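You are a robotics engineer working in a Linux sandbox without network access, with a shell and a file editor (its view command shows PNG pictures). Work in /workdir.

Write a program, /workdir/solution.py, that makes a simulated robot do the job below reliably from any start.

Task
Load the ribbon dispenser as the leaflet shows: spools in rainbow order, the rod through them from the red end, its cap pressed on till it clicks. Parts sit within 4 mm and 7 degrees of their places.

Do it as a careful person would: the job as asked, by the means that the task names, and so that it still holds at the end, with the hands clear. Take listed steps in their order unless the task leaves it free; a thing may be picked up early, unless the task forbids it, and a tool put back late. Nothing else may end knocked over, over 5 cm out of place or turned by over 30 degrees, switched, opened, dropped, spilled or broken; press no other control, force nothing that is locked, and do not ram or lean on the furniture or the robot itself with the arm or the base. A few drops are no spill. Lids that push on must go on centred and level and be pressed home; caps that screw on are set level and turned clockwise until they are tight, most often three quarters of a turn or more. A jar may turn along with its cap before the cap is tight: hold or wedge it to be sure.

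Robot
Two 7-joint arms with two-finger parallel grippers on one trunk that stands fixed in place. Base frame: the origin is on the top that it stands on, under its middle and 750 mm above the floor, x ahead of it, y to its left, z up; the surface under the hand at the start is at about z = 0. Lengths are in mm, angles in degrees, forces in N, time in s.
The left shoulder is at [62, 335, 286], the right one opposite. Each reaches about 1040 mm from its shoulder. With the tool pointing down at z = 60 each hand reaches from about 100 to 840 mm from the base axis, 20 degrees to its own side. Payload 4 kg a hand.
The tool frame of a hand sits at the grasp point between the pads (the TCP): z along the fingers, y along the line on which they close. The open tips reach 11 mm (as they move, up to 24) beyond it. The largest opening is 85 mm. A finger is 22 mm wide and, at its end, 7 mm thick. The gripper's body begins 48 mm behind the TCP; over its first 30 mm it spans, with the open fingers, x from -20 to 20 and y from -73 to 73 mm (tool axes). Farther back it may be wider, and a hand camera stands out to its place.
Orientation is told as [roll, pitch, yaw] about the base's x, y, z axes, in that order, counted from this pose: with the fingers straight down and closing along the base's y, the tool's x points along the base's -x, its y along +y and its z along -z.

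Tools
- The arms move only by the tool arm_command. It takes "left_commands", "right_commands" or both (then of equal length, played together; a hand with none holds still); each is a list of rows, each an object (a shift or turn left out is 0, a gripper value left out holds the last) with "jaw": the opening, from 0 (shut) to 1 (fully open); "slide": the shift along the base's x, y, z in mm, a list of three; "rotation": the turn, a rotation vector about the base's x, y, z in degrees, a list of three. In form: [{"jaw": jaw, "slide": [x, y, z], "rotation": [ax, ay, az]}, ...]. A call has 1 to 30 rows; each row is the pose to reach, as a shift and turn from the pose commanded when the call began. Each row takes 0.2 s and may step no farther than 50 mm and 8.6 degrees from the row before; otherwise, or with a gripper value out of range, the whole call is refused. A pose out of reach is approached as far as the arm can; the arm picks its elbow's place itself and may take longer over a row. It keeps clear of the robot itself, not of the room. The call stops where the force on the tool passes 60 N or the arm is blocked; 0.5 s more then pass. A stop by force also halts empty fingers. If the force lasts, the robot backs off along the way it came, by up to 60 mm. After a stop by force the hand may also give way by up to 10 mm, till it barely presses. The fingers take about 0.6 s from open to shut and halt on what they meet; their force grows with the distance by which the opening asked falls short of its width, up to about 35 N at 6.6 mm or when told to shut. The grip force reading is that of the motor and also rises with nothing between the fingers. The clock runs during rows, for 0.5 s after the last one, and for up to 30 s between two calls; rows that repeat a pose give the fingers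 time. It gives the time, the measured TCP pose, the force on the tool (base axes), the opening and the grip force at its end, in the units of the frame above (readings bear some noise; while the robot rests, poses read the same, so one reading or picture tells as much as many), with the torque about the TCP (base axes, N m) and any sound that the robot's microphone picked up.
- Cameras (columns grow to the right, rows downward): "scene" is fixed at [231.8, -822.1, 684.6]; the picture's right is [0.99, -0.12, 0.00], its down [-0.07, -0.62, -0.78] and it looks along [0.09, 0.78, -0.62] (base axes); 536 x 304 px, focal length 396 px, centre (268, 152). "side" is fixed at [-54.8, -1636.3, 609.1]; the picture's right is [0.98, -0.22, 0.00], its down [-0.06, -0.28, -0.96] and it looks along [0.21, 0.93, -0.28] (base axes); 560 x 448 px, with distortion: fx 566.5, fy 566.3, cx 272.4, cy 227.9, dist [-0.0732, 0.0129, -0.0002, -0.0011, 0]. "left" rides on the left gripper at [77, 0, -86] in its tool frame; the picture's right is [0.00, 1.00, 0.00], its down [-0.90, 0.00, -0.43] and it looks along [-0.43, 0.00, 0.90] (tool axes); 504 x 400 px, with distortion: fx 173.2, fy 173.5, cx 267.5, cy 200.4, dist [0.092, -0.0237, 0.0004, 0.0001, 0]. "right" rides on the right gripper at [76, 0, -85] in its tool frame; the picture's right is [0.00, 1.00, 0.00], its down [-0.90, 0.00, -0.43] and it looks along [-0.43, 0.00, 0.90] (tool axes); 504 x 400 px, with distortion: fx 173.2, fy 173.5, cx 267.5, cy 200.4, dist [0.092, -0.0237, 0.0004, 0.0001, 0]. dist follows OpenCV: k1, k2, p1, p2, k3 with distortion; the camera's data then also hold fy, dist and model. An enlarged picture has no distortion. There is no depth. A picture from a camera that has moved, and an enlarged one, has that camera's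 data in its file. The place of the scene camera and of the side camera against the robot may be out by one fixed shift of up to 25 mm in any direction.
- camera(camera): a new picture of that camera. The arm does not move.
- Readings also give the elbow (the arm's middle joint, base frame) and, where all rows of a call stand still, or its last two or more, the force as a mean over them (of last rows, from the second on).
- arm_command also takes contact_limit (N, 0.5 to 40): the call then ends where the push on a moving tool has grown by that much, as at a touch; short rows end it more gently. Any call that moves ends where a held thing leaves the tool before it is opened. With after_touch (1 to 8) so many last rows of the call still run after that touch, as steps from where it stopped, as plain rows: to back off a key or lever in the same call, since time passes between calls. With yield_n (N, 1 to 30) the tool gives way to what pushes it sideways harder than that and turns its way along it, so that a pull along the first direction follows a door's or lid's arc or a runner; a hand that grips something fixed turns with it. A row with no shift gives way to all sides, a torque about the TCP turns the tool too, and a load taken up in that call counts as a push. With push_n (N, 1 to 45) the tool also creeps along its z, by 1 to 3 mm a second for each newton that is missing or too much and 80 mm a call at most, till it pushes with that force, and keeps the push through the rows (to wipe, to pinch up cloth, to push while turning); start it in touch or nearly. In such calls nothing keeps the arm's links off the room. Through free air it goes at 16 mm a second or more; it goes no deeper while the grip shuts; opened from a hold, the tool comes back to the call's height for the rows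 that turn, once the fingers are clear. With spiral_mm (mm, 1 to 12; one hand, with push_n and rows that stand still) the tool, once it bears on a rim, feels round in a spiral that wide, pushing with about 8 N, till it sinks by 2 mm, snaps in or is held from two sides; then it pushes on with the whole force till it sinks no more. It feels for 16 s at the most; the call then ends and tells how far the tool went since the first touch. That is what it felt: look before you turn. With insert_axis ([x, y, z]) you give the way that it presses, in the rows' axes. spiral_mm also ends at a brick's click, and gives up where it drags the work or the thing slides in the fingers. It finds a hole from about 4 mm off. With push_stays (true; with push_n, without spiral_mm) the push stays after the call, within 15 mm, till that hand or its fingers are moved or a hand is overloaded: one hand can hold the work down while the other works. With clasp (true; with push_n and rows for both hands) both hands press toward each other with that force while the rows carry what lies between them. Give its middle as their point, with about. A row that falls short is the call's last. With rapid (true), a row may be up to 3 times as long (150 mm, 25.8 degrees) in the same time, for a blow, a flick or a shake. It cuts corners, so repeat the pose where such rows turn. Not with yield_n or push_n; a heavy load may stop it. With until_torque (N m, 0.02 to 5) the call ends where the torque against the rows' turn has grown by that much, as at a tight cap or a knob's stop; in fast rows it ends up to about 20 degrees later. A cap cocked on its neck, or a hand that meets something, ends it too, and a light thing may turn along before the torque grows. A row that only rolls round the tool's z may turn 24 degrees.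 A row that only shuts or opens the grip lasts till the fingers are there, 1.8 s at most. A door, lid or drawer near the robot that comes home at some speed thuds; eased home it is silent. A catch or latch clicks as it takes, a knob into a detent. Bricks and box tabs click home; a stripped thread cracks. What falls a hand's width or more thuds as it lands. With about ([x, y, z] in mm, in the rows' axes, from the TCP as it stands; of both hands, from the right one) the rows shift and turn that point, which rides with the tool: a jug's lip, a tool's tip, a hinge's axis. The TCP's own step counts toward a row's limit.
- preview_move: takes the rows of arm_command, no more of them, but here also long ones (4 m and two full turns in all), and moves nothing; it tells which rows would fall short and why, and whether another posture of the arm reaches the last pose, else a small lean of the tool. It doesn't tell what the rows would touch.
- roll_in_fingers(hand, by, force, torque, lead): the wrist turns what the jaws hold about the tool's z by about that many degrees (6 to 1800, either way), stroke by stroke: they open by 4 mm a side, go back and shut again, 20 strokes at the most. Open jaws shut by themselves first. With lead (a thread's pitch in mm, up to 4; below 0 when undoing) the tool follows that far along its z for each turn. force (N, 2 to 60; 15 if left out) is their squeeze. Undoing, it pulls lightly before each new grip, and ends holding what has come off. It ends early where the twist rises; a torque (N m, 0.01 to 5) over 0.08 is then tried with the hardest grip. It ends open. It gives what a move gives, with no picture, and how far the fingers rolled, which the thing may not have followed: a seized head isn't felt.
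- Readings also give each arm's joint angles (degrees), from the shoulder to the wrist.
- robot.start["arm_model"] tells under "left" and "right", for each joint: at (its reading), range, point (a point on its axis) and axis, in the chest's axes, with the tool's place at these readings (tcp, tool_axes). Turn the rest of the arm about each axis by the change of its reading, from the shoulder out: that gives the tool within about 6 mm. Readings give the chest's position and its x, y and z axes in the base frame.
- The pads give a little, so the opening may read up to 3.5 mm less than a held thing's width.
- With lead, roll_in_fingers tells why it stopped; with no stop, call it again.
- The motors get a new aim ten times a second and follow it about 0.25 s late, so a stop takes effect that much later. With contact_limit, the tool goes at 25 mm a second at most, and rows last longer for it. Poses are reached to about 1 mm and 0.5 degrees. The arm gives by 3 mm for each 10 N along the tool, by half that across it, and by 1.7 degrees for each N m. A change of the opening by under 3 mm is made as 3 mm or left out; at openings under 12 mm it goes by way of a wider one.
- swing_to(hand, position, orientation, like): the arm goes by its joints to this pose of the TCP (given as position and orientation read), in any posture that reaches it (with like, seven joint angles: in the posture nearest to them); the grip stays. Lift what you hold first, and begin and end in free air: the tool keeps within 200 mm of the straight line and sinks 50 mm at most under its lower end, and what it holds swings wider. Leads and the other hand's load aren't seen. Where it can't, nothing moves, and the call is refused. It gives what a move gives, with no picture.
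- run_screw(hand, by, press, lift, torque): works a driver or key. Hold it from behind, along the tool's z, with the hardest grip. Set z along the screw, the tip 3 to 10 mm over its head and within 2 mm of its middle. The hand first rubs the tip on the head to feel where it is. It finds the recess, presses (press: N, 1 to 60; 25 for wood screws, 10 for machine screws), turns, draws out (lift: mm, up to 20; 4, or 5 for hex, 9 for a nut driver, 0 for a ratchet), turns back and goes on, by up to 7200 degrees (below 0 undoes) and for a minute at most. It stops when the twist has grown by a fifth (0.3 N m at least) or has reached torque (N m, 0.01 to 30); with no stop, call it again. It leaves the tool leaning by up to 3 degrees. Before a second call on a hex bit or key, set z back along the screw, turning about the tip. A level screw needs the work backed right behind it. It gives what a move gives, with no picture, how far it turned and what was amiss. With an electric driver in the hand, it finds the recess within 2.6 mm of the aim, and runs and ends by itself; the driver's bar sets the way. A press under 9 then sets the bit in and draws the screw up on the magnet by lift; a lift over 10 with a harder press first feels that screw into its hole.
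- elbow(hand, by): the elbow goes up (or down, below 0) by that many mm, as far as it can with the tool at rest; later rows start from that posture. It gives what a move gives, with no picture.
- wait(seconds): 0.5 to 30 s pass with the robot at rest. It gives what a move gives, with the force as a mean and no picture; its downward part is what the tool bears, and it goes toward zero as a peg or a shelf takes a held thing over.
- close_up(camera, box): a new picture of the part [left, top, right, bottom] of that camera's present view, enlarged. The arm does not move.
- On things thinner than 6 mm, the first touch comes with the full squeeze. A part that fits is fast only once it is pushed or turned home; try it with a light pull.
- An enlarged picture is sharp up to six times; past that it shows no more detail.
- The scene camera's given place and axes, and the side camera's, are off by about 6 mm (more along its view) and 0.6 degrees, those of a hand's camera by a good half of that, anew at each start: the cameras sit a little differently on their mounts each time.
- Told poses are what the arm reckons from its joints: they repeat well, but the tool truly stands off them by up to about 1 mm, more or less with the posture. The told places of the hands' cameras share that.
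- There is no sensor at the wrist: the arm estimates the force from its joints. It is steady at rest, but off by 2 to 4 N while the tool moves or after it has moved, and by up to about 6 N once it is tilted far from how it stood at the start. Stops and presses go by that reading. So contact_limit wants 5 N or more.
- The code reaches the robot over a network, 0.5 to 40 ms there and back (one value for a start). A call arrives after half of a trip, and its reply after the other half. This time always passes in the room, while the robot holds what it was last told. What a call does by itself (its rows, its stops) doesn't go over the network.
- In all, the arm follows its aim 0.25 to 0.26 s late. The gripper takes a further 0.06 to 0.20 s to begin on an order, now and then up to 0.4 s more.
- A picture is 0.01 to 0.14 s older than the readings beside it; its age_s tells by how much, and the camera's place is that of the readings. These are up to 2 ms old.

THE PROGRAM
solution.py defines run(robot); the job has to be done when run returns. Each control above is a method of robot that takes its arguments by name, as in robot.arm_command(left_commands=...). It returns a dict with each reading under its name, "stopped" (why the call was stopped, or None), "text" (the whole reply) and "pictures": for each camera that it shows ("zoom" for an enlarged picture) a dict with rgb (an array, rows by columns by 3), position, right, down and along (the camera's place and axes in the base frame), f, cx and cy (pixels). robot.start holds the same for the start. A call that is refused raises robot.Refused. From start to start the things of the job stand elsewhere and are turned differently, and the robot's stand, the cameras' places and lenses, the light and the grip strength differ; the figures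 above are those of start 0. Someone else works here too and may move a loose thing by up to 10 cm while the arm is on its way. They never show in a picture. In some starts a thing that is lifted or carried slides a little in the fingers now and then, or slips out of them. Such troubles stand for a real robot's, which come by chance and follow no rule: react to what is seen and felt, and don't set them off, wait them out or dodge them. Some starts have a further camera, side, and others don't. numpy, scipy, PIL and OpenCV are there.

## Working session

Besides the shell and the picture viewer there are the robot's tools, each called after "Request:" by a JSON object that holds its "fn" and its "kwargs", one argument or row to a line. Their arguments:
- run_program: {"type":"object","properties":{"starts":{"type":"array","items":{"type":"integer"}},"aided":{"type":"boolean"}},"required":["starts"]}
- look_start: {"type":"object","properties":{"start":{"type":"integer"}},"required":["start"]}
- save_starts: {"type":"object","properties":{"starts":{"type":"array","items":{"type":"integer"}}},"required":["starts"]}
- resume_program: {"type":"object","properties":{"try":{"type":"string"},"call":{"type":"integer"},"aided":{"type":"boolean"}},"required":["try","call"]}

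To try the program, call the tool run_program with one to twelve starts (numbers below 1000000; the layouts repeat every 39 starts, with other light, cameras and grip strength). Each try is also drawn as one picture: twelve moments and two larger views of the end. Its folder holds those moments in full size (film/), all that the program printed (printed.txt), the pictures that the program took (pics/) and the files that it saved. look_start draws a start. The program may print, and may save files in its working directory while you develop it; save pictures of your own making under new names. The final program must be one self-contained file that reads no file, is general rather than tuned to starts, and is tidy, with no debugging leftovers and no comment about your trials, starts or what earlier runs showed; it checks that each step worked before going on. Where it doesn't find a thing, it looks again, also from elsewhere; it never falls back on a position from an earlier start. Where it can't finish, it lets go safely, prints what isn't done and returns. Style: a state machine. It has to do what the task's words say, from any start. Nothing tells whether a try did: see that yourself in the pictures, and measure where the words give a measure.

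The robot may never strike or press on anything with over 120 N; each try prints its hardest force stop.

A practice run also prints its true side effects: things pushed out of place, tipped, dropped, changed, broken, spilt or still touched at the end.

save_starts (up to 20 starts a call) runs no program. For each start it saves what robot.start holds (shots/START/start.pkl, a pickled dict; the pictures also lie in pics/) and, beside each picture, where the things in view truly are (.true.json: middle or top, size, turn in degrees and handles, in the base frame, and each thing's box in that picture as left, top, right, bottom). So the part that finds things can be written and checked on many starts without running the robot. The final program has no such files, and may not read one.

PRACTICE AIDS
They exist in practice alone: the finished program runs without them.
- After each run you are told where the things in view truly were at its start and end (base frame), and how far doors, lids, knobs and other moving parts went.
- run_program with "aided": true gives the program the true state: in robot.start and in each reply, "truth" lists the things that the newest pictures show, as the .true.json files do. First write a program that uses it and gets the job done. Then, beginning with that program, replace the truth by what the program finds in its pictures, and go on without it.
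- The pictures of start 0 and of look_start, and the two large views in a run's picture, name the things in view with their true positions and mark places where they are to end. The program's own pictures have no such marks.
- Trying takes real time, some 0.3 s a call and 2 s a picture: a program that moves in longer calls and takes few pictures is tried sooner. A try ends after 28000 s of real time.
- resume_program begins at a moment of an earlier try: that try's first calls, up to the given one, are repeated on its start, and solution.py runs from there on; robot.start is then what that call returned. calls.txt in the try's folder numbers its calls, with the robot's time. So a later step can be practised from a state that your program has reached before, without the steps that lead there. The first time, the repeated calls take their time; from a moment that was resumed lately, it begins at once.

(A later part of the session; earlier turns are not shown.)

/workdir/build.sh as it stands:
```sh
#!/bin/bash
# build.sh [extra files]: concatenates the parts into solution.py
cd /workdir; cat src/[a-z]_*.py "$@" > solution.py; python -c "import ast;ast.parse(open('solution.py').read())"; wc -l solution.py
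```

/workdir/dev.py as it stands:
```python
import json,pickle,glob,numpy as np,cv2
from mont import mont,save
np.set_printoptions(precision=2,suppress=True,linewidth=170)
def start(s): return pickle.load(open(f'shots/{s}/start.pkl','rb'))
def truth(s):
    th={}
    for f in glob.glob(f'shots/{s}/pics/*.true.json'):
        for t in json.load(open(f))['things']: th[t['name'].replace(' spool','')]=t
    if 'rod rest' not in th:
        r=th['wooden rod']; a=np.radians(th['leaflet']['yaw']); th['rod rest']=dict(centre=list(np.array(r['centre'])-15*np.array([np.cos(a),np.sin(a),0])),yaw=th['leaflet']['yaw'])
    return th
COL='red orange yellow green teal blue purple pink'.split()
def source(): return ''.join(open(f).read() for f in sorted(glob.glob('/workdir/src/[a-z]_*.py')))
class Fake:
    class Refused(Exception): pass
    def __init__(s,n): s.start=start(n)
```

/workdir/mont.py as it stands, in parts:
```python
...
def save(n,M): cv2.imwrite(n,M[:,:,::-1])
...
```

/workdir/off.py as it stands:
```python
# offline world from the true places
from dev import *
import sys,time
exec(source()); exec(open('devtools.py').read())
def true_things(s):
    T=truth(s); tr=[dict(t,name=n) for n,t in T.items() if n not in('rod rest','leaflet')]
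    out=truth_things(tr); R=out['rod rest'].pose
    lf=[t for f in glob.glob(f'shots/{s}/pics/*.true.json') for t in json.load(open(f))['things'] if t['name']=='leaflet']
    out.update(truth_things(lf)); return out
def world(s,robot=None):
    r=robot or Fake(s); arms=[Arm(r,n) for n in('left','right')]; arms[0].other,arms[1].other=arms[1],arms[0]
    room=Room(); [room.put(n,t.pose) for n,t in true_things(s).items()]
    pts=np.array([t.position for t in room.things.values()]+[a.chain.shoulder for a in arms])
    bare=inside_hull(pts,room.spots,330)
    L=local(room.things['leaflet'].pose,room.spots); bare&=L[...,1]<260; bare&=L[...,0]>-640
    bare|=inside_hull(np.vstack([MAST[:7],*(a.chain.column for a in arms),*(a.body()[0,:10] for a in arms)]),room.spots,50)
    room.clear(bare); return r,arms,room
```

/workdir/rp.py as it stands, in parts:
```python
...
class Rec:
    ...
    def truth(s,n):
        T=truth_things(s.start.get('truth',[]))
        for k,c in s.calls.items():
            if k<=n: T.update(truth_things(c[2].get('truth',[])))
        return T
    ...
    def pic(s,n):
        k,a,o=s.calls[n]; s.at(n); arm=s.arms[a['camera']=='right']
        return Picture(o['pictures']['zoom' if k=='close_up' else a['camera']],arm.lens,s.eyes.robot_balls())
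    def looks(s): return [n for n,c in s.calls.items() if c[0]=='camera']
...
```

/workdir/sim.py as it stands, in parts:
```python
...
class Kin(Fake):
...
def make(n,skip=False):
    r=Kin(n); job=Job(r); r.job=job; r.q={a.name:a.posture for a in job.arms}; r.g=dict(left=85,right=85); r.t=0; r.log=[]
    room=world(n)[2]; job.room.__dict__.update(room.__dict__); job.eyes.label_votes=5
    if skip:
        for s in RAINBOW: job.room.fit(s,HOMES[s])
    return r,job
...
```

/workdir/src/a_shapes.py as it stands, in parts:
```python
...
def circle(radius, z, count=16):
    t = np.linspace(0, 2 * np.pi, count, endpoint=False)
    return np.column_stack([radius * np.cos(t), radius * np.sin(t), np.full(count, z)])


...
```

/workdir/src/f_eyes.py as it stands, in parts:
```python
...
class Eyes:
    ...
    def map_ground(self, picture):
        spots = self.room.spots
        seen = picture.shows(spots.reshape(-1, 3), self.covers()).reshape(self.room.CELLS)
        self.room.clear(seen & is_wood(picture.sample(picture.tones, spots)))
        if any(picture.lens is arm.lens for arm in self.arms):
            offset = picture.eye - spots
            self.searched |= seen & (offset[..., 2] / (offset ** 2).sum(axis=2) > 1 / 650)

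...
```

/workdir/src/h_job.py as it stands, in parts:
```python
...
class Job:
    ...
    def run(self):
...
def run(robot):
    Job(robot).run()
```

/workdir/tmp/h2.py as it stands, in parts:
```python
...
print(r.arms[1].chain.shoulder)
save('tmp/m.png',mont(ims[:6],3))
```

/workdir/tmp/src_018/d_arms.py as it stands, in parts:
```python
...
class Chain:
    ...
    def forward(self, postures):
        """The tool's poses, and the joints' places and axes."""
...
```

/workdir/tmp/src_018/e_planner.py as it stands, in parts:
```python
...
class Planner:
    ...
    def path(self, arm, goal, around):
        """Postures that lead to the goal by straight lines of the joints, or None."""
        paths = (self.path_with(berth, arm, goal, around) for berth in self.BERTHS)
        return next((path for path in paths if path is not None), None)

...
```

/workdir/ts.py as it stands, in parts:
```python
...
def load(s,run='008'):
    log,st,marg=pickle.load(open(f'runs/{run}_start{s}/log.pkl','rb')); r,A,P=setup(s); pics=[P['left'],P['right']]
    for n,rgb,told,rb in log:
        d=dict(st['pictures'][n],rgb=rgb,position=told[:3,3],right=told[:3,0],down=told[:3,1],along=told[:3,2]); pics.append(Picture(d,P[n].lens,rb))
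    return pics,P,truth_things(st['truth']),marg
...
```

```bash
cd /workdir && cat src/a_shapes.py; cat sim.py; cat simall.sh
```

```text
"""Loads the ribbon dispenser: eight spools in rainbow order, the rod, then its cap.

The hand cameras find and measure every part by fitting its outline. A planner with
a model of both arms picks the grasps, postures and paths. Job is the state machine.
Lengths are in mm, angles in degrees, poses are 4 x 4 matrices in the base frame.
"""
from collections import Counter, namedtuple
from contextlib import suppress
from copy import copy
from functools import cached_property, lru_cache
from itertools import product

import cv2
import numpy as np
from scipy import ndimage
from scipy.optimize import least_squares
from scipy.sparse.csgraph import dijkstra
from scipy.spatial import ConvexHull
from scipy.spatial.distance import cdist
from scipy.spatial.transform import Rotation

RAINBOW = ("red", "orange", "yellow", "green", "teal", "blue", "purple", "pink")
X, Y, Z = np.eye(3)


class Setback(Exception):
    """A step did not work out; the state machine looks again and retries."""


class NoWay(Setback):
    """The arms cannot get to where a step needs them."""


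# ------------------------------------------------------------------ geometry

def unit(vectors):
    return vectors / np.maximum(np.linalg.norm(vectors, axis=-1, keepdims=True), 1e-9)


def turn(degrees):
    """The rotation matrix of a rotation vector."""
    return Rotation.from_rotvec(degrees, degrees=True).as_matrix()


def make_pose(position=(0, 0, 0), rotation=np.eye(3)):
    pose = np.tile(np.eye(4), (*np.shape(position)[:-1], 1, 1))
    pose[..., :3, :3], pose[..., :3, 3] = rotation, position
    return pose


def aimed(position, axis, hint=X):
    """A pose whose z lies along the axis and whose x is as near the hint as can be."""
    z = unit(np.asarray(axis, float))
    side = np.cross(z, hint)
    y = unit(side if np.linalg.norm(side) > 1e-3 else np.cross(z, np.roll(hint, 1)))
    return make_pose(position, np.column_stack([np.cross(y, z), y, z]))


def shifted(pose, by):
    moved = np.array(pose)
    moved[..., :3, 3] += by
    return moved


def placed(pose, points):
    """Points of a frame, or of a stack of frames, told in the outer frame."""
    return np.asarray(points) @ np.swapaxes(pose[..., :3, :3], -1, -2) + pose[..., None, :3, 3]


def local(pose, points):
    return (np.asarray(points) - pose[:3, 3]) @ pose[:3, :3]


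def difference(start, end):
    """The shift and the rotation vector that lead from one pose to another."""
    rotation = Rotation.from_matrix(end[:3, :3] @ start[:3, :3].T)
    return end[:3, 3] - start[:3, 3], rotation.as_rotvec(degrees=True)


def distance(a, b):
    return float(np.linalg.norm(a[:3, 3] - b[:3, 3]))


def angle(a, b):
    return float(np.degrees(np.arccos(np.clip(unit(a) @ unit(b), -1, 1))))


def circle(radius, z, count=16):
    t = np.linspace(0, 2 * np.pi, count, endpoint=False)
    return np.column_stack([radius * np.cos(t), radius * np.sin(t), np.full(count, z)])


def lattice(xs, ys, zs):
    return np.array(list(product(xs, ys, zs)), float)


def grid(corner, counts, step):
    """Spots on the table, in rows along x and columns along y."""
    return np.dstack([np.indices(counts).transpose(1, 2, 0) * step + corner, np.zeros(counts)])


def inside_hull(corners, spots, border):
    """Which spots lie, seen from above, within a border round the corners' hull."""
    sides = ConvexHull(corners[:, :2], qhull_options="QJ").equations
    return (spots[..., :2] @ sides[:, :2].T + sides[:, 2]).max(axis=-1) < border


def balls(centres, radius):
    centres = np.atleast_2d(centres)
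    return np.column_stack([centres, np.full(len(centres), radius)])


def stroke(start, end, spacing=4.0):
    """Points along a straight edge, each followed by the edge's direction."""
    start, end = np.asarray(start, float), np.asarray(end, float)
    count = max(2, int(np.linalg.norm(end - start) / spacing))
    points = start + np.outer((np.arange(count) + 0.5) / count, end - start)
    return np.hstack([points, np.tile(unit(end - start), (count, 1))])


def hoop(radius, z, count):
    """Points along a circular edge, each followed by the edge's direction."""
    points = circle(radius, z, count)
    return np.hstack([points, unit(np.cross(Z, points))])


# -------------------------------------------------------------------- shapes

class Shape:
    """Convex pieces, sharp edges, round sides (r0, z0, r1, z1) and a filling of balls.

    Coloured rings (radius, z, outward, upward) give painted spots and the way they face.
    Marks are circles on the end faces, which count only where these are well in view.
    """

    def __init__(self, pieces, edges=(), barrels=(), filling=None, rings=(), marks=()):
        self.corners = np.vstack(pieces)
        self.planes = [np.unique(ConvexHull(piece).equations.round(4), axis=0) for piece in pieces]
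        self.edges, self.marks, self.barrels, self.filling = list(edges), marks, barrels, filling
        self.paint = np.array([circle(*ring[:2], 40) for ring in rings]).reshape(-1, 3)
        self.facing = np.array([circle(*ring[2:], 40) for ring in rings]).reshape(-1, 3)

    def outline(self, eye):
        """The edges and the silhouette lines for an eye given in the shape's frame."""
        lines = self.edges + [mark for mark in self.marks
                              if unit(eye - mark[0, 2] * Z)[2] * np.sign(mark[0, 2]) > 0.25]
        heading, away = np.arctan2(eye[1], eye[0]), np.hypot(eye[0], eye[1])
        for r0, z0, r1, z1 in self.barrels:
            grazing = (r0 + (r1 - r0) * (eye[2] - z0) / (z1 - z0)) / max(away, 1e-6)
            if abs(grazing) < 0.95:
                for t in heading + np.arccos(grazing) * np.array([-1, 1]):
                    out = np.array([np.cos(t), np.sin(t), 0])
                    lines.append(stroke(out * r0 + Z * z0, out * r1 + Z * z1,
                                        np.clip(abs(z1 - z0) / 10, 0.7, 4)))
        return np.vstack(lines)


def drum(*rims):
    return np.vstack([circle(radius, z, 24) for radius, z in rims])


SPOOL_RADIUS, SPOOL_HALF = 25.0, 11.0
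SPOOL = Shape([drum((24.7, -11), (24.7, 11))], [hoop(24.7, z, 48) for z in (-11, 11)],
              marks=[hoop(radius, z, count) for z in (-11, 11) for radius, count in ((11, 32), (6.5, 16))],
              filling=np.vstack([balls(circle(15, z, 8), 11) for z in (-2, 2)]),
              rings=[(24, z, 1, 0) for z in (-5, 0, 5)]
              + [(radius, 11 * side, 0, side) for radius in (16, 20) for side in (-1, 1)])

# The cap's z points from its opening to its closed top.
CAP_RADIUS, CAP_HALF = 12.0, 12.5
BEVEL_HEIGHT = 15.2  # of its middle, when it stands on its bevel
CAP = Shape([drum((12, -12.5), (12, 9.5), (9, 12.5))],
            [hoop(9, 12.5, 32), hoop(12, 9.5, 32), hoop(12, -12.5, 32)],
            [(12, -12.5, 12, 9.5), (12, 9.5, 9, 12.5)], balls([[0, 0, -3], [0, 0, 3]], 14),
            [(12, -5, 1, 0), (12, 3, 1, 0), (5, 12.5, 0, 1), (9, -12.5, 0, -1)], [hoop(4.2, -12.5, 24)])

# The rod's origin is the middle of its knob and its z points to its tip.
KNOB_HALF, ROD_TIP, ROD_REST_HEIGHT = 13.5, 268.5, 28.0
ROD = Shape([drum((9, -13.5), (12, -10.5), (12, 12), (10.5, 13.5)),
             drum((4, 13.5), (4, 263.5), (1.5, ROD_TIP))],
            [hoop(9, -13.5, 20), hoop(10.5, 13.5, 20), hoop(1.5, ROD_TIP, 10)],
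            [(12, -10.5, 12, 12), (4, 14, 4, 263.5), (4, 263.5, 1.5, ROD_TIP)],
            np.vstack([balls([0, 0, 0], 15), balls(lattice([0], [0], range(20, 269, 8)), 5)]))
KNOB = Shape([drum((9, -13.5), (12, -10.5), (12, 12), (10.5, 13.5))],
             [hoop(9, -13.5, 20), hoop(10.5, 13.5, 20)], [(12, -10.5, 12, 12)])

# The rest's origin is the middle of its underside; its x points to the rod's tip.
ROD_REST = Shape([lattice((-85, 85), (-20, 20), (0, 30))])
REST_FROM_KNOB = 112.5

# The dispenser's x runs from the red end to the pink end; its label faces -y.
END_OUTSIDE, END_INSIDE, SIDE_OUTSIDE, SIDE_INSIDE = 120.5, 108.5, 40.0, 26.3
HOLE_HEIGHT, SEAT_HEIGHT, WALL_HEIGHT = 39.4, 39.0, 30.5
PERCH = 11.0  # how much too high a spool sits that is caught on a divider
DIVIDERS = np.arange(-3, 4) * 27.6
SLOTS = np.convolve([-END_INSIDE - 0.5, *DIVIDERS, END_INSIDE + 0.5], (0.5, 0.5), "valid")


def dispenser_shape():
    gable = [(-40, 1.5), (-40, 39.5), (-14, 57.4), (14, 57.4), (40, 39.5), (40, 1.5)]
    pieces = [lattice((-END_INSIDE, END_INSIDE), (-SIDE_OUTSIDE, SIDE_OUTSIDE), (0, WALL_HEIGHT))]
    edges = [stroke((x + face, -25, WALL_HEIGHT), (x + face, 25, WALL_HEIGHT), 6)
             for x in DIVIDERS for face in (-0.5, 0.5)]
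    for side in (-1, 1):
        faces = side * END_INSIDE, side * END_OUTSIDE
        pieces.append(np.array([(x, y, z) for x in faces for y, z in gable], float))
        for x in faces:
            edges += [stroke((x, *a), (x, *b), 2.5) for a, b in zip(gable[1:4], gable[2:5])]
            edges.append(hoop(6.5, x, 16)[:, [2, 0, 1, 5, 3, 4]] + (0, 0, HOLE_HEIGHT, 0, 0, 0))
        edges += [stroke((faces[1], *gable[a]), (faces[1], *gable[b]))
                  for a, b in ((0, 1), (4, 5), (5, 0))]
        edges += [stroke((-END_INSIDE, side * y, z), (END_INSIDE, side * y, z), 6) for y, z in
                  ((SIDE_INSIDE, WALL_HEIGHT), (SIDE_OUTSIDE, WALL_HEIGHT), (SIDE_OUTSIDE, 1.5))]
    filling = np.vstack([balls(lattice(np.linspace(-105, 105, 9), (-24, 24), (19,)), 19),
                         balls(lattice(np.linspace(-100, 100, 9), (0,), (40,)), 27)])
    return Shape(pieces, edges, filling=filling)


DISPENSER = dispenser_shape()

# The leaflet's origin is the middle of its lower edge; it leans back along y.
LEAFLET_HALF, LEAFLET_LEAN, LEAFLET_DEPTH, LEAFLET_HEIGHT = 210, 134, 193, 265
LEAFLET = Shape(
    [np.vstack([lattice((-LEAFLET_HALF, LEAFLET_HALF), (0, LEAFLET_DEPTH), (0,)),
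                lattice((-LEAFLET_HALF, LEAFLET_HALF), (LEAFLET_LEAN, LEAFLET_DEPTH),
                        (LEAFLET_HEIGHT,))])],
    [stroke((-LEAFLET_HALF, 0, 0), (LEAFLET_HALF, 0, 0), 8)]
    + [stroke((x, 0, 0), (x, LEAFLET_LEAN, LEAFLET_HEIGHT), 8)
       for x in (-LEAFLET_HALF, LEAFLET_HALF)])

SHAPES = {"dispenser": DISPENSER, "rod": ROD, "knob": KNOB, "rod rest": ROD_REST,
          "cap": CAP, "leaflet": LEAFLET, **dict.fromkeys(RAINBOW, SPOOL)}

# Where each part belongs, in the dispenser's frame.
HOMES = {"rod": aimed((-END_OUTSIDE - KNOB_HALF, 0, HOLE_HEIGHT), X, Z),
         "cap": aimed((END_OUTSIDE + CAP_HALF, 0, HOLE_HEIGHT), X, Z),
         **{name: aimed((x, 0, SEAT_HEIGHT), X, Z) for name, x in zip(RAINBOW, SLOTS)}}


class Thing:
    def __init__(self, name, pose):
        self.name, self.shape, self.pose = name, SHAPES[name], pose

    @property
    def position(self):
        return self.pose[:3, 3]

    @property
    def axis(self):
        return self.pose[:3, 2]

    def distances(self, points):
        """A lower bound of each point's distance from the thing, below zero inside it."""
        points = local(self.pose, points)
        return np.min([(points @ planes[:, :3].T + planes[:, 3]).max(axis=-1)
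                       for planes in self.shape.planes], axis=0)

    def hides(self, eye, points, skin=0.4):
        """Which points the thing covers from the eye; its outermost skin does not count."""
        eye, points = local(self.pose, eye), local(self.pose, points)
        hidden = np.zeros(len(points), bool)
        for planes in self.shape.planes:
            height = points @ planes[:, :3].T + planes[:, 3] + skin
            rate = (eye - points) @ planes[:, :3].T
            crossing = -height / np.where(np.abs(rate) < 1e-9, 1e-9, rate)
            enters = np.where(rate < 0, crossing, 0).max(axis=1)
            leaves = np.where(rate >= 0, crossing, 1).min(axis=1)
            hidden |= np.maximum(enters, 0) < np.minimum(leaves, 1)
        return hidden


# kinematic simulation of the whole job with perfect eyes: sim.py starts...
from off import *
import traceback
VERB='-v' in sys.argv
class Kin(Fake):
    def reply(s):
        o=dict(stopped=None,text='',heard='snap')
        for a in s.job.arms:
            p=a.chain.forward(s.q[a.name][None])[0][0]
            o.update({a.name+'_position':p[:3,3],a.name+'_orientation':Rotation.from_matrix(p[:3,:3]@TOOL_DOWN).as_euler('xyz',degrees=True),a.name+'_joint angles':s.q[a.name],a.name+'_force':np.zeros(3),a.name+'_finger_gap':s.g[a.name]})
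        return o
    def swing_to(s,hand,position,orientation,like):
        s.t+=2+np.abs(s.q[hand]-like).max()/40; s.q[hand]=np.array(like); return s.reply()
    def arm_command(s,**k):
        for a in s.job.arms:
            rows=k.get(a.name+'_commands')
            if not rows: continue
            p0=a.chain.forward(s.q[a.name][None])[0][0]; s.t+=.5+.2*len(rows)
            for r in rows:
                p=moved_by(p0,np.array([*r.get('slide',(0,0,0)),*r.get('rotation',(0,0,0))],float))
                s.q[a.name]=a.chain.follow(s.q[a.name][None],p[None],6)[0][0].clip(*a.chain.limits)
                if 'jaw' in r: s.g[a.name]=r['jaw']*85 or {'brace':24,'relocate':80}.get(s.state,WIDTHS[s.job.part])
        return s.reply()
def look(s,arm):
    p=copy(s.first[arm.name]); p.told=arm.pose@arm.mount; s.album=[*s.album[-5:],p]; s.confirmed=set(s.room.things)
    for n in list(s.room.lost): s.room.put(n,s.room.things[n].pose)
    return p
Eyes.look=look; Eyes.refer=lambda s,p:p; Eyes.close_up=lambda s,arm,*a:look(s,arm); Eyes.at_home=lambda *a:True; Eyes.rides_high=lambda *a:False
Eyes.measure_load=lambda *a:None; Eyes.measure_held_rod=lambda *a:None; Job.survey=lambda s:s.decide
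def wrapstate(name):
    g=getattr(Job,name)
    def f(s):
        s.robot.state=name; s.robot.log.append(name+':'+str(s.part)[:3]); t=time.time()
        try: return g(s)
        finally:
            if name in('aim','brace') and s.holder: s.robot.log.append(f'[{s.holder.name} {angle(s.holder.load.axis,Z):.0f}]')
            if VERB: print(name,s.part,'%.1fs'%(time.time()-t),[a.pose[:3,3] for a in s.arms])
    f.__name__=name; setattr(Job,name,f)
for n in 'search find_label inspect fetch set_down relocate seat aim thread brace press recover untangle give_up finish'.split(): wrapstate(n)
def make(n,skip=False):
    r=Kin(n); job=Job(r); r.job=job; r.q={a.name:a.posture for a in job.arms}; r.g=dict(left=85,right=85); r.t=0; r.log=[]
    room=world(n)[2]; job.room.__dict__.update(room.__dict__); job.eyes.label_votes=5
    if skip:
        for s in RAINBOW: job.room.fit(s,HOMES[s])
    return r,job
if __name__=='__main__':
    import io,contextlib
    for n in [int(a) for a in sys.argv[1:] if a.isdigit()]:
        r,job=make(n,'-s' in sys.argv); t=time.time(); out=io.StringIO()
        try:
            with contextlib.redirect_stdout(sys.stdout if VERB else out): job.run()
        except Exception: traceback.print_exc()
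        odd=[x for x in r.log if x.split(':')[0] not in('fetch','seat','inspect','thread','finish','aim','brace','press')]
        print(n,'t=%d cpu=%d'%(r.t,time.time()-t),' '.join(odd[:7]),'|',dict(Counter(l for l in out.getvalue().split('\n') if l and not l.startswith('Done'))) or '',flush=True)
export OMP_NUM_THREADS=1 OPENBLAS_NUM_THREADS=1; cd /workdir
(./py sim.py $1 $(seq 0 2 38) > tmp/s0.txt 2>&1 &  ./py sim.py $1 $(seq 1 2 38) > tmp/s1.txt 2>&1; wait); sort -n tmp/s0.txt tmp/s1.txt > tmp/s.txt
grep -E "recover|untangle|set_down|relocate|Error|cpu=[0-9]{3}" tmp/s.txt | cut -c1-230; wc -l < tmp/s.txt
```

```bash
cd /workdir && cat > tmp/carry.py <<'E'
# statistics of where loads travel in the kinematic simulation
import sys; sys.path.insert(0,'/workdir')
from sim import *
def beyond(room,p):
    s=ConvexHull(np.array(room.stood)[:,:2],qhull_options="QJ").equations
    return (p[:,:2]@s[:,:2].T+s[:,2]).max(axis=-1)
old=Kin.swing_to
def swing(s,hand,position,orientation,like):
    a=[a for a in s.job.arms if a.name==hand][0]
    if a.load:
        q=np.linspace(s.q[hand],like,30); p=(a.chain.forward(q)[0]@a.load.pose)[:,:3,3]
        dt=(1+np.abs(s.q[hand]-like).max()/40)/30
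        s.rec.append(np.column_stack([np.full(30,dt),beyond(s.job.room,p),p[:,2]]))
    return old(s,hand,position,orientation,like)
Kin.swing_to=swing
import io,contextlib
for n in [int(a) for a in sys.argv[1:] if a.isdigit()]:
    r,job=make(n); r.rec=[]; t=time.time()
    with contextlib.redirect_stdout(io.StringIO()) as out: job.run()
    R=np.vstack(r.rec); w=R[:,0]
    print(n,'t=%d cpu=%d carried %.0fs'%(r.t,time.time()-t,w.sum()),'out>30 %.1fs >100 %.1fs max %.0f'%(w[R[:,1]>30].sum(),w[R[:,1]>100].sum(),R[:,1].max()),'z>220 %.1fs >320 %.1fs max %.0f'%(w[R[:,2]>220].sum(),w[R[:,2]>320].sum(),R[:,2].max()),'' if 'Done' in out.getvalue() else 'FAIL',flush=True)
E
cat off.py | head -60; ./build.sh; export OMP_NUM_THREADS=1 OPENBLAS_NUM_THREADS=1; nproc
(./py tmp/carry.py $(seq 0 2 38) > tmp/c0.txt 2>&1 & ./py tmp/carry.py $(seq 1 2 38) > tmp/c1.txt 2>&1; wait); sort -n tmp/c0.txt tmp/c1.txt > tmp/c_before.txt; cat tmp/c_before.txt
```

```text
# offline world from the true places
from dev import *
import sys,time
exec(source()); exec(open('devtools.py').read())
def true_things(s):
    T=truth(s); tr=[dict(t,name=n) for n,t in T.items() if n not in('rod rest','leaflet')]
    out=truth_things(tr); R=out['rod rest'].pose
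    lf=[t for f in glob.glob(f'shots/{s}/pics/*.true.json') for t in json.load(open(f))['things'] if t['name']=='leaflet']
    out.update(truth_things(lf)); return out
def world(s,robot=None):
    r=robot or Fake(s); arms=[Arm(r,n) for n in('left','right')]; arms[0].other,arms[1].other=arms[1],arms[0]
    room=Room(); [room.put(n,t.pose) for n,t in true_things(s).items()]
    pts=np.array([t.position for t in room.things.values()]+[a.chain.shoulder for a in arms])
    bare=inside_hull(pts,room.spots,330)
    L=local(room.things['leaflet'].pose,room.spots); bare&=L[...,1]<260; bare&=L[...,0]>-640
    bare|=inside_hull(np.vstack([MAST[:7],*(a.chain.column for a in arms),*(a.body()[0,:10] for a in arms)]),room.spots,50)
    room.clear(bare); return r,arms,room
2489 solution.py
1
0 t=338 cpu=17 carried 54s out>30 6.0s >100 1.5s max 117 z>220 3.6s >320 0.6s max 343 
1 t=314 cpu=18 carried 53s out>30 4.6s >100 0.0s max 94 z>220 3.4s >320 0.0s max 268 
2 t=333 cpu=20 carried 53s out>30 5.3s >100 0.0s max 86 z>220 0.7s >320 0.0s max 237 
3 t=365 cpu=42 carried 56s out>30 4.2s >100 0.2s max 113 z>220 5.4s >320 0.0s max 289 
4 t=316 cpu=17 carried 53s out>30 5.4s >100 0.0s max 100 z>220 0.7s >320 0.0s max 244 
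5 t=312 cpu=17 carried 49s out>30 5.0s >100 0.4s max 128 z>220 3.1s >320 0.0s max 315 
6 t=329 cpu=19 carried 54s out>30 11.2s >100 8.3s max 222 z>220 2.7s >320 0.0s max 279 
7 t=312 cpu=18 carried 49s out>30 9.4s >100 1.8s max 124 z>220 2.8s >320 0.3s max 333 
8 t=309 cpu=17 carried 51s out>30 8.3s >100 0.2s max 104 z>220 2.0s >320 0.0s max 265 
9 t=328 cpu=23 carried 57s out>30 4.0s >100 0.0s max 86 z>220 3.2s >320 1.3s max 386 
10 t=321 cpu=18 carried 52s out>30 5.1s >100 2.2s max 139 z>220 1.6s >320 0.0s max 244 
11 t=340 cpu=23 carried 54s out>30 2.6s >100 0.3s max 153 z>220 3.7s >320 0.0s max 236 
12 t=315 cpu=30 carried 45s out>30 2.1s >100 0.1s max 105 z>220 4.1s >320 0.0s max 311 
13 t=335 cpu=17 carried 53s out>30 7.9s >100 1.8s max 132 z>220 2.7s >320 0.0s max 260 
14 t=297 cpu=16 carried 47s out>30 3.9s >100 0.0s max 48 z>220 1.0s >320 0.0s max 260 
15 t=359 cpu=34 carried 54s out>30 6.0s >100 0.5s max 124 z>220 8.5s >320 1.3s max 400 
16 t=311 cpu=15 carried 48s out>30 3.6s >100 1.8s max 122 z>220 0.9s >320 0.0s max 256 
17 t=313 cpu=22 carried 54s out>30 8.6s >100 5.0s max 149 z>220 0.0s >320 0.0s max 215 
18 t=313 cpu=18 carried 49s out>30 5.6s >100 0.0s max 75 z>220 0.9s >320 0.0s max 232 
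19 t=326 cpu=21 carried 53s out>30 3.6s >100 0.6s max 131 z>220 2.2s >320 0.0s max 259 
20 t=317 cpu=18 carried 49s out>30 7.6s >100 2.7s max 173 z>220 2.7s >320 0.0s max 298 
21 t=329 cpu=19 carried 53s out>30 6.6s >100 2.6s max 143 z>220 2.5s >320 0.0s max 236 
22 t=312 cpu=20 carried 54s out>30 7.5s >100 2.2s max 153 z>220 0.0s >320 0.0s max 212 
23 t=309 cpu=19 carried 49s out>30 6.6s >100 4.0s max 227 z>220 5.5s >320 0.9s max 347 
24 t=306 cpu=16 carried 47s out>30 1.9s >100 0.0s max 48 z>220 2.1s >320 0.0s max 257 
25 t=294 cpu=18 carried 49s out>30 5.7s >100 0.0s max 96 z>220 2.2s >320 0.0s max 281 
26 t=302 cpu=18 carried 45s out>30 6.8s >100 2.2s max 137 z>220 1.4s >320 0.0s max 285 
27 t=318 cpu=17 carried 46s out>30 5.1s >100 1.4s max 229 z>220 0.6s >320 0.0s max 240 
28 t=311 cpu=26 carried 50s out>30 1.5s >100 0.2s max 128 z>220 1.7s >320 0.0s max 258 
29 t=308 cpu=22 carried 51s out>30 6.4s >100 3.8s max 279 z>220 2.6s >320 0.0s max 257 
30 t=297 cpu=15 carried 50s out>30 5.7s >100 1.3s max 121 z>220 2.3s >320 0.0s max 293 
31 t=294 cpu=16 carried 48s out>30 5.3s >100 2.6s max 183 z>220 3.0s >320 0.0s max 301 
32 t=319 cpu=26 carried 48s out>30 8.0s >100 1.7s max 128 z>220 1.8s >320 0.0s max 288 
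33 t=308 cpu=18 carried 48s out>30 4.5s >100 1.9s max 220 z>220 0.6s >320 0.0s max 235 
34 t=315 cpu=23 carried 44s out>30 0.0s >100 0.0s max 15 z>220 3.2s >320 0.0s max 273 
35 t=327 cpu=16 carried 54s out>30 5.7s >100 1.3s max 104 z>220 4.3s >320 0.0s max 264 
36 t=320 cpu=17 carried 49s out>30 4.4s >100 0.6s max 104 z>220 4.2s >320 0.2s max 322 
37 t=341 cpu=23 carried 52s out>30 16.6s >100 4.4s max 220 z>220 1.9s >320 0.0s max 252 
38 t=340 cpu=32 carried 52s out>30 7.0s >100 3.7s max 244 z>220 2.9s >320 0.0s max 247 
```

```bash
cd /workdir && cat rp.py | head -70; ls tries 2>/dev/null | tail -5; ls; grep -n "def is_wood" -A8 src/b_picture.py
```

```text
# offline access to a recorded run
from dev import *
import re,sys,time
exec(source()); exec(open('devtools.py').read())
class Rec:
    def __init__(s,run):
        P=pickle.load(open(f'runs/{run}/calls.pkl','rb')); s.start=P[0][1]; s.snaps=[c for c in P if c[0]=='snap']
        s.calls={}; n=0
        for c in P[1:]:
            if c[0] in('snap','refused'): continue
            n+=1
            s.calls[n]=c
        s.job=Job(s); s.arms=s.job.arms; s.eyes=s.job.eyes; s.room=s.job.room
    class Refused(Exception): pass
    def truth(s,n):
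        T=truth_things(s.start.get('truth',[]))
        for k,c in s.calls.items():
            if k<=n: T.update(truth_things(c[2].get('truth',[])))
        return T
    def restore(s,n):
        c=([c for c in s.snaps if c[1]<=n] or s.snaps[:1])[-1]
        s.room.stood=[np.zeros(3)]+[p[:3,3] for p in s.snaps[0][3].values()]; _restore(s.job,c); s.at(n)
    def at(s,n):
        for k in sorted(s.calls):
            if k<=n and 'left_position' in s.calls[k][2]: s.arms[0].take_in(s.calls[k][2])
    def pic(s,n):
        k,a,o=s.calls[n]; s.at(n); arm=s.arms[a['camera']=='right']
        return Picture(o['pictures']['zoom' if k=='close_up' else a['camera']],arm.lens,s.eyes.robot_balls())
    def looks(s): return [n for n,c in s.calls.items() if c[0]=='camera']
def overlay(p,things,covers=(),k=2,extra=None):
    im=cv2.resize(p.rgb,None,fx=k,fy=k,interpolation=cv2.INTER_CUBIC)
    for t in things:
        for q in traced(p,t,freedoms([X]),covers)[0]: cv2.circle(im,tuple(int(round(v)) for v in (q+.5)*k-.5),1,(0,255,255),-1)
    for q in (p.project(extra) if extra is not None else ()): cv2.circle(im,tuple(int(round(v)) for v in (q+.5)*k-.5),1,(255,0,255),-1)
    return im
a1.py
a2.py
a3.py
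a4.py
a5.py
a6.py
a7.py
a8.py
a9.py
build.sh
cp.py
dev.py
devtools.py
ed.py
f1.py
f2.py
f3.py
kin0.py
lg
lib0.py
mkres.py
ml.py
mont.py
mp.py
off.py
pics
py
rp.py
runs
shots
sim.py
simall.sh
solution.py
src
start0
survey.py
t1.py
t2.py
t3.py
t4.py
t5.py
tg.py
tk.py
tmp
top.py
tri.py
ts.py
tt.py
x_collect.py
x_drop.py
x_log.py
162:def is_wood(tones):
163-    hue, strength = hue_and_strength(tones)
164-    return (hue > -68) & (hue < -28) & (strength > 0.29) & (tones[..., 2] > -1.0)
165-
166-
167-# ----------------------------------------------------------- fitting outlines
168-
169-Fit = namedtuple("Fit", "pose quality count")
170-
```

```bash
cd /workdir && cat > tmp/bare.py <<'E'
import sys; sys.path.insert(0,'/workdir')
from rp import *
ims=[]
for run in sys.argv[1:]:
    R=Rec(run); L=R.looks()
    for n in L[:14]:
        R.eyes.map_ground(R.pic(n))
    T=R.truth(L[13]); bare=R.room.bare
    im=np.dstack([bare*160+40]*3).astype(np.uint8); im=cv2.resize(im,None,fx=2,fy=2,interpolation=0)
    P=lambda p:(int((p[1]+1000)/5),int((p[0]+400)/5))
    for n,t in R.truth(0).items(): cv2.circle(im,P(t.position),3,(255,0,0),-1)
    for p in ([0,0],[62,335],[62,-335]): cv2.circle(im,P(p),9,(0,0,255),1)
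    cv2.putText(im,run[4:],(2,14),0,.45,(255,255,0))
    ims.append(im[::-1,::-1])
Image.fromarray(np.vstack([np.hstack(ims[i:i+4]) for i in range(0,len(ims),4)])).save('tmp/m.png')
E
ls runs | tail -20 | tr '\n' ' '; ./py tmp/bare.py $(ls runs | grep -E "^019" | head -12)
```

```text
018_start35 018_start36 019_start1 019_start12 019_start19 019_start23 019_start26 019_start28 019_start33 019_start34 019_start37 019_start41 019_start45 019_start53 020_start60 020_start61 020_start62 020_start63 020_start64 020_start65 Traceback (most recent call last):
  File "/workdir/tmp/bare.py", line 15, in <module>
    Image.fromarray(np.vstack([np.hstack(ims[i:i+4]) for i in range(0,len(ims),4)])).save('tmp/m.png')
    ^^^^^
NameError: name 'Image' is not defined. Did you mean: 'ndimage'?
```

View /workdir/tmp/m.png

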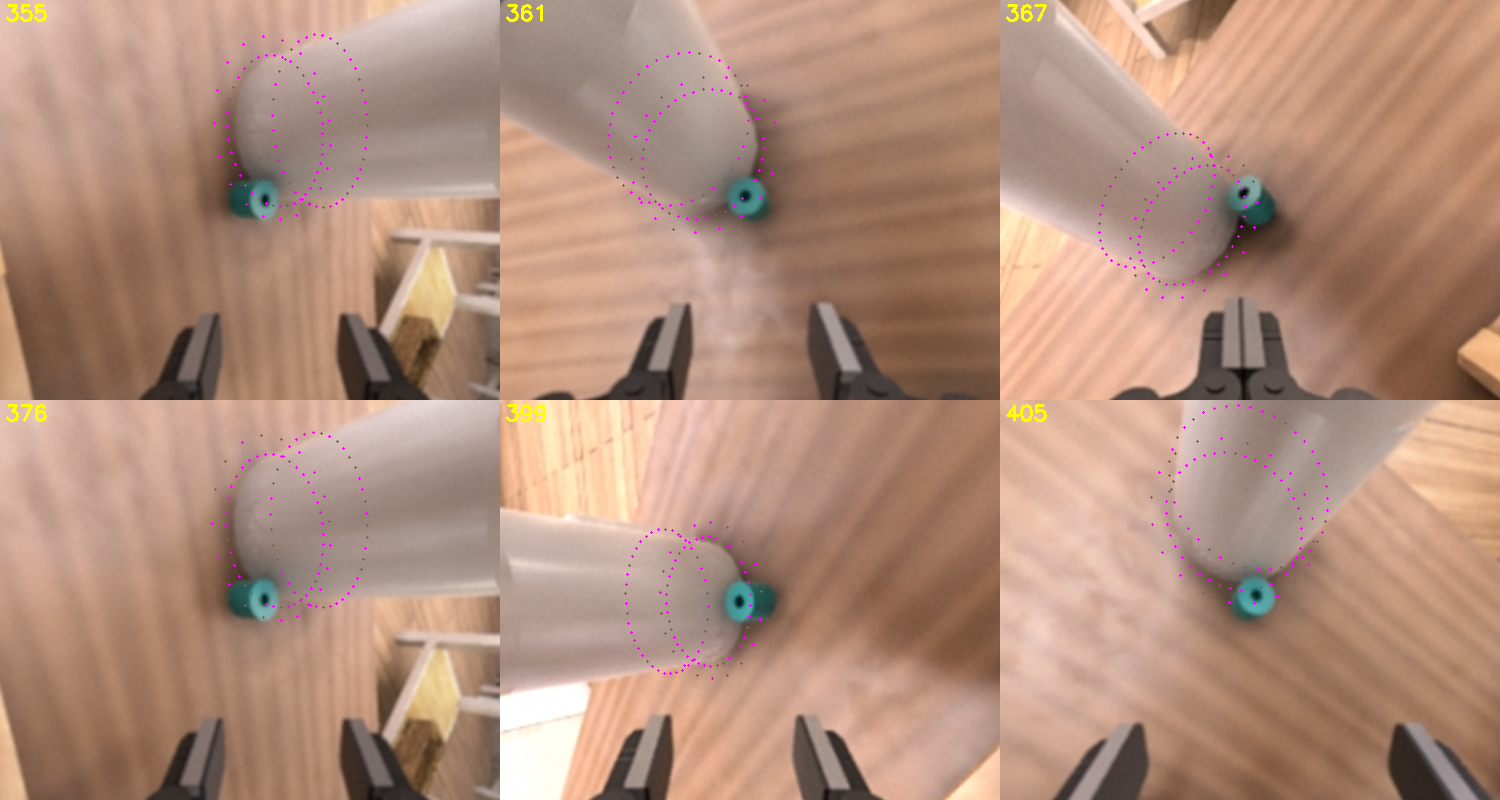

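```bash
cd /workdir && sed -i 's/^ims=\[\]/from PIL import Image\nims=[]/' tmp/bare.py && ./py tmp/bare.py $(ls runs | grep -E "^019" | head -12)
```

```text
(no output)
```

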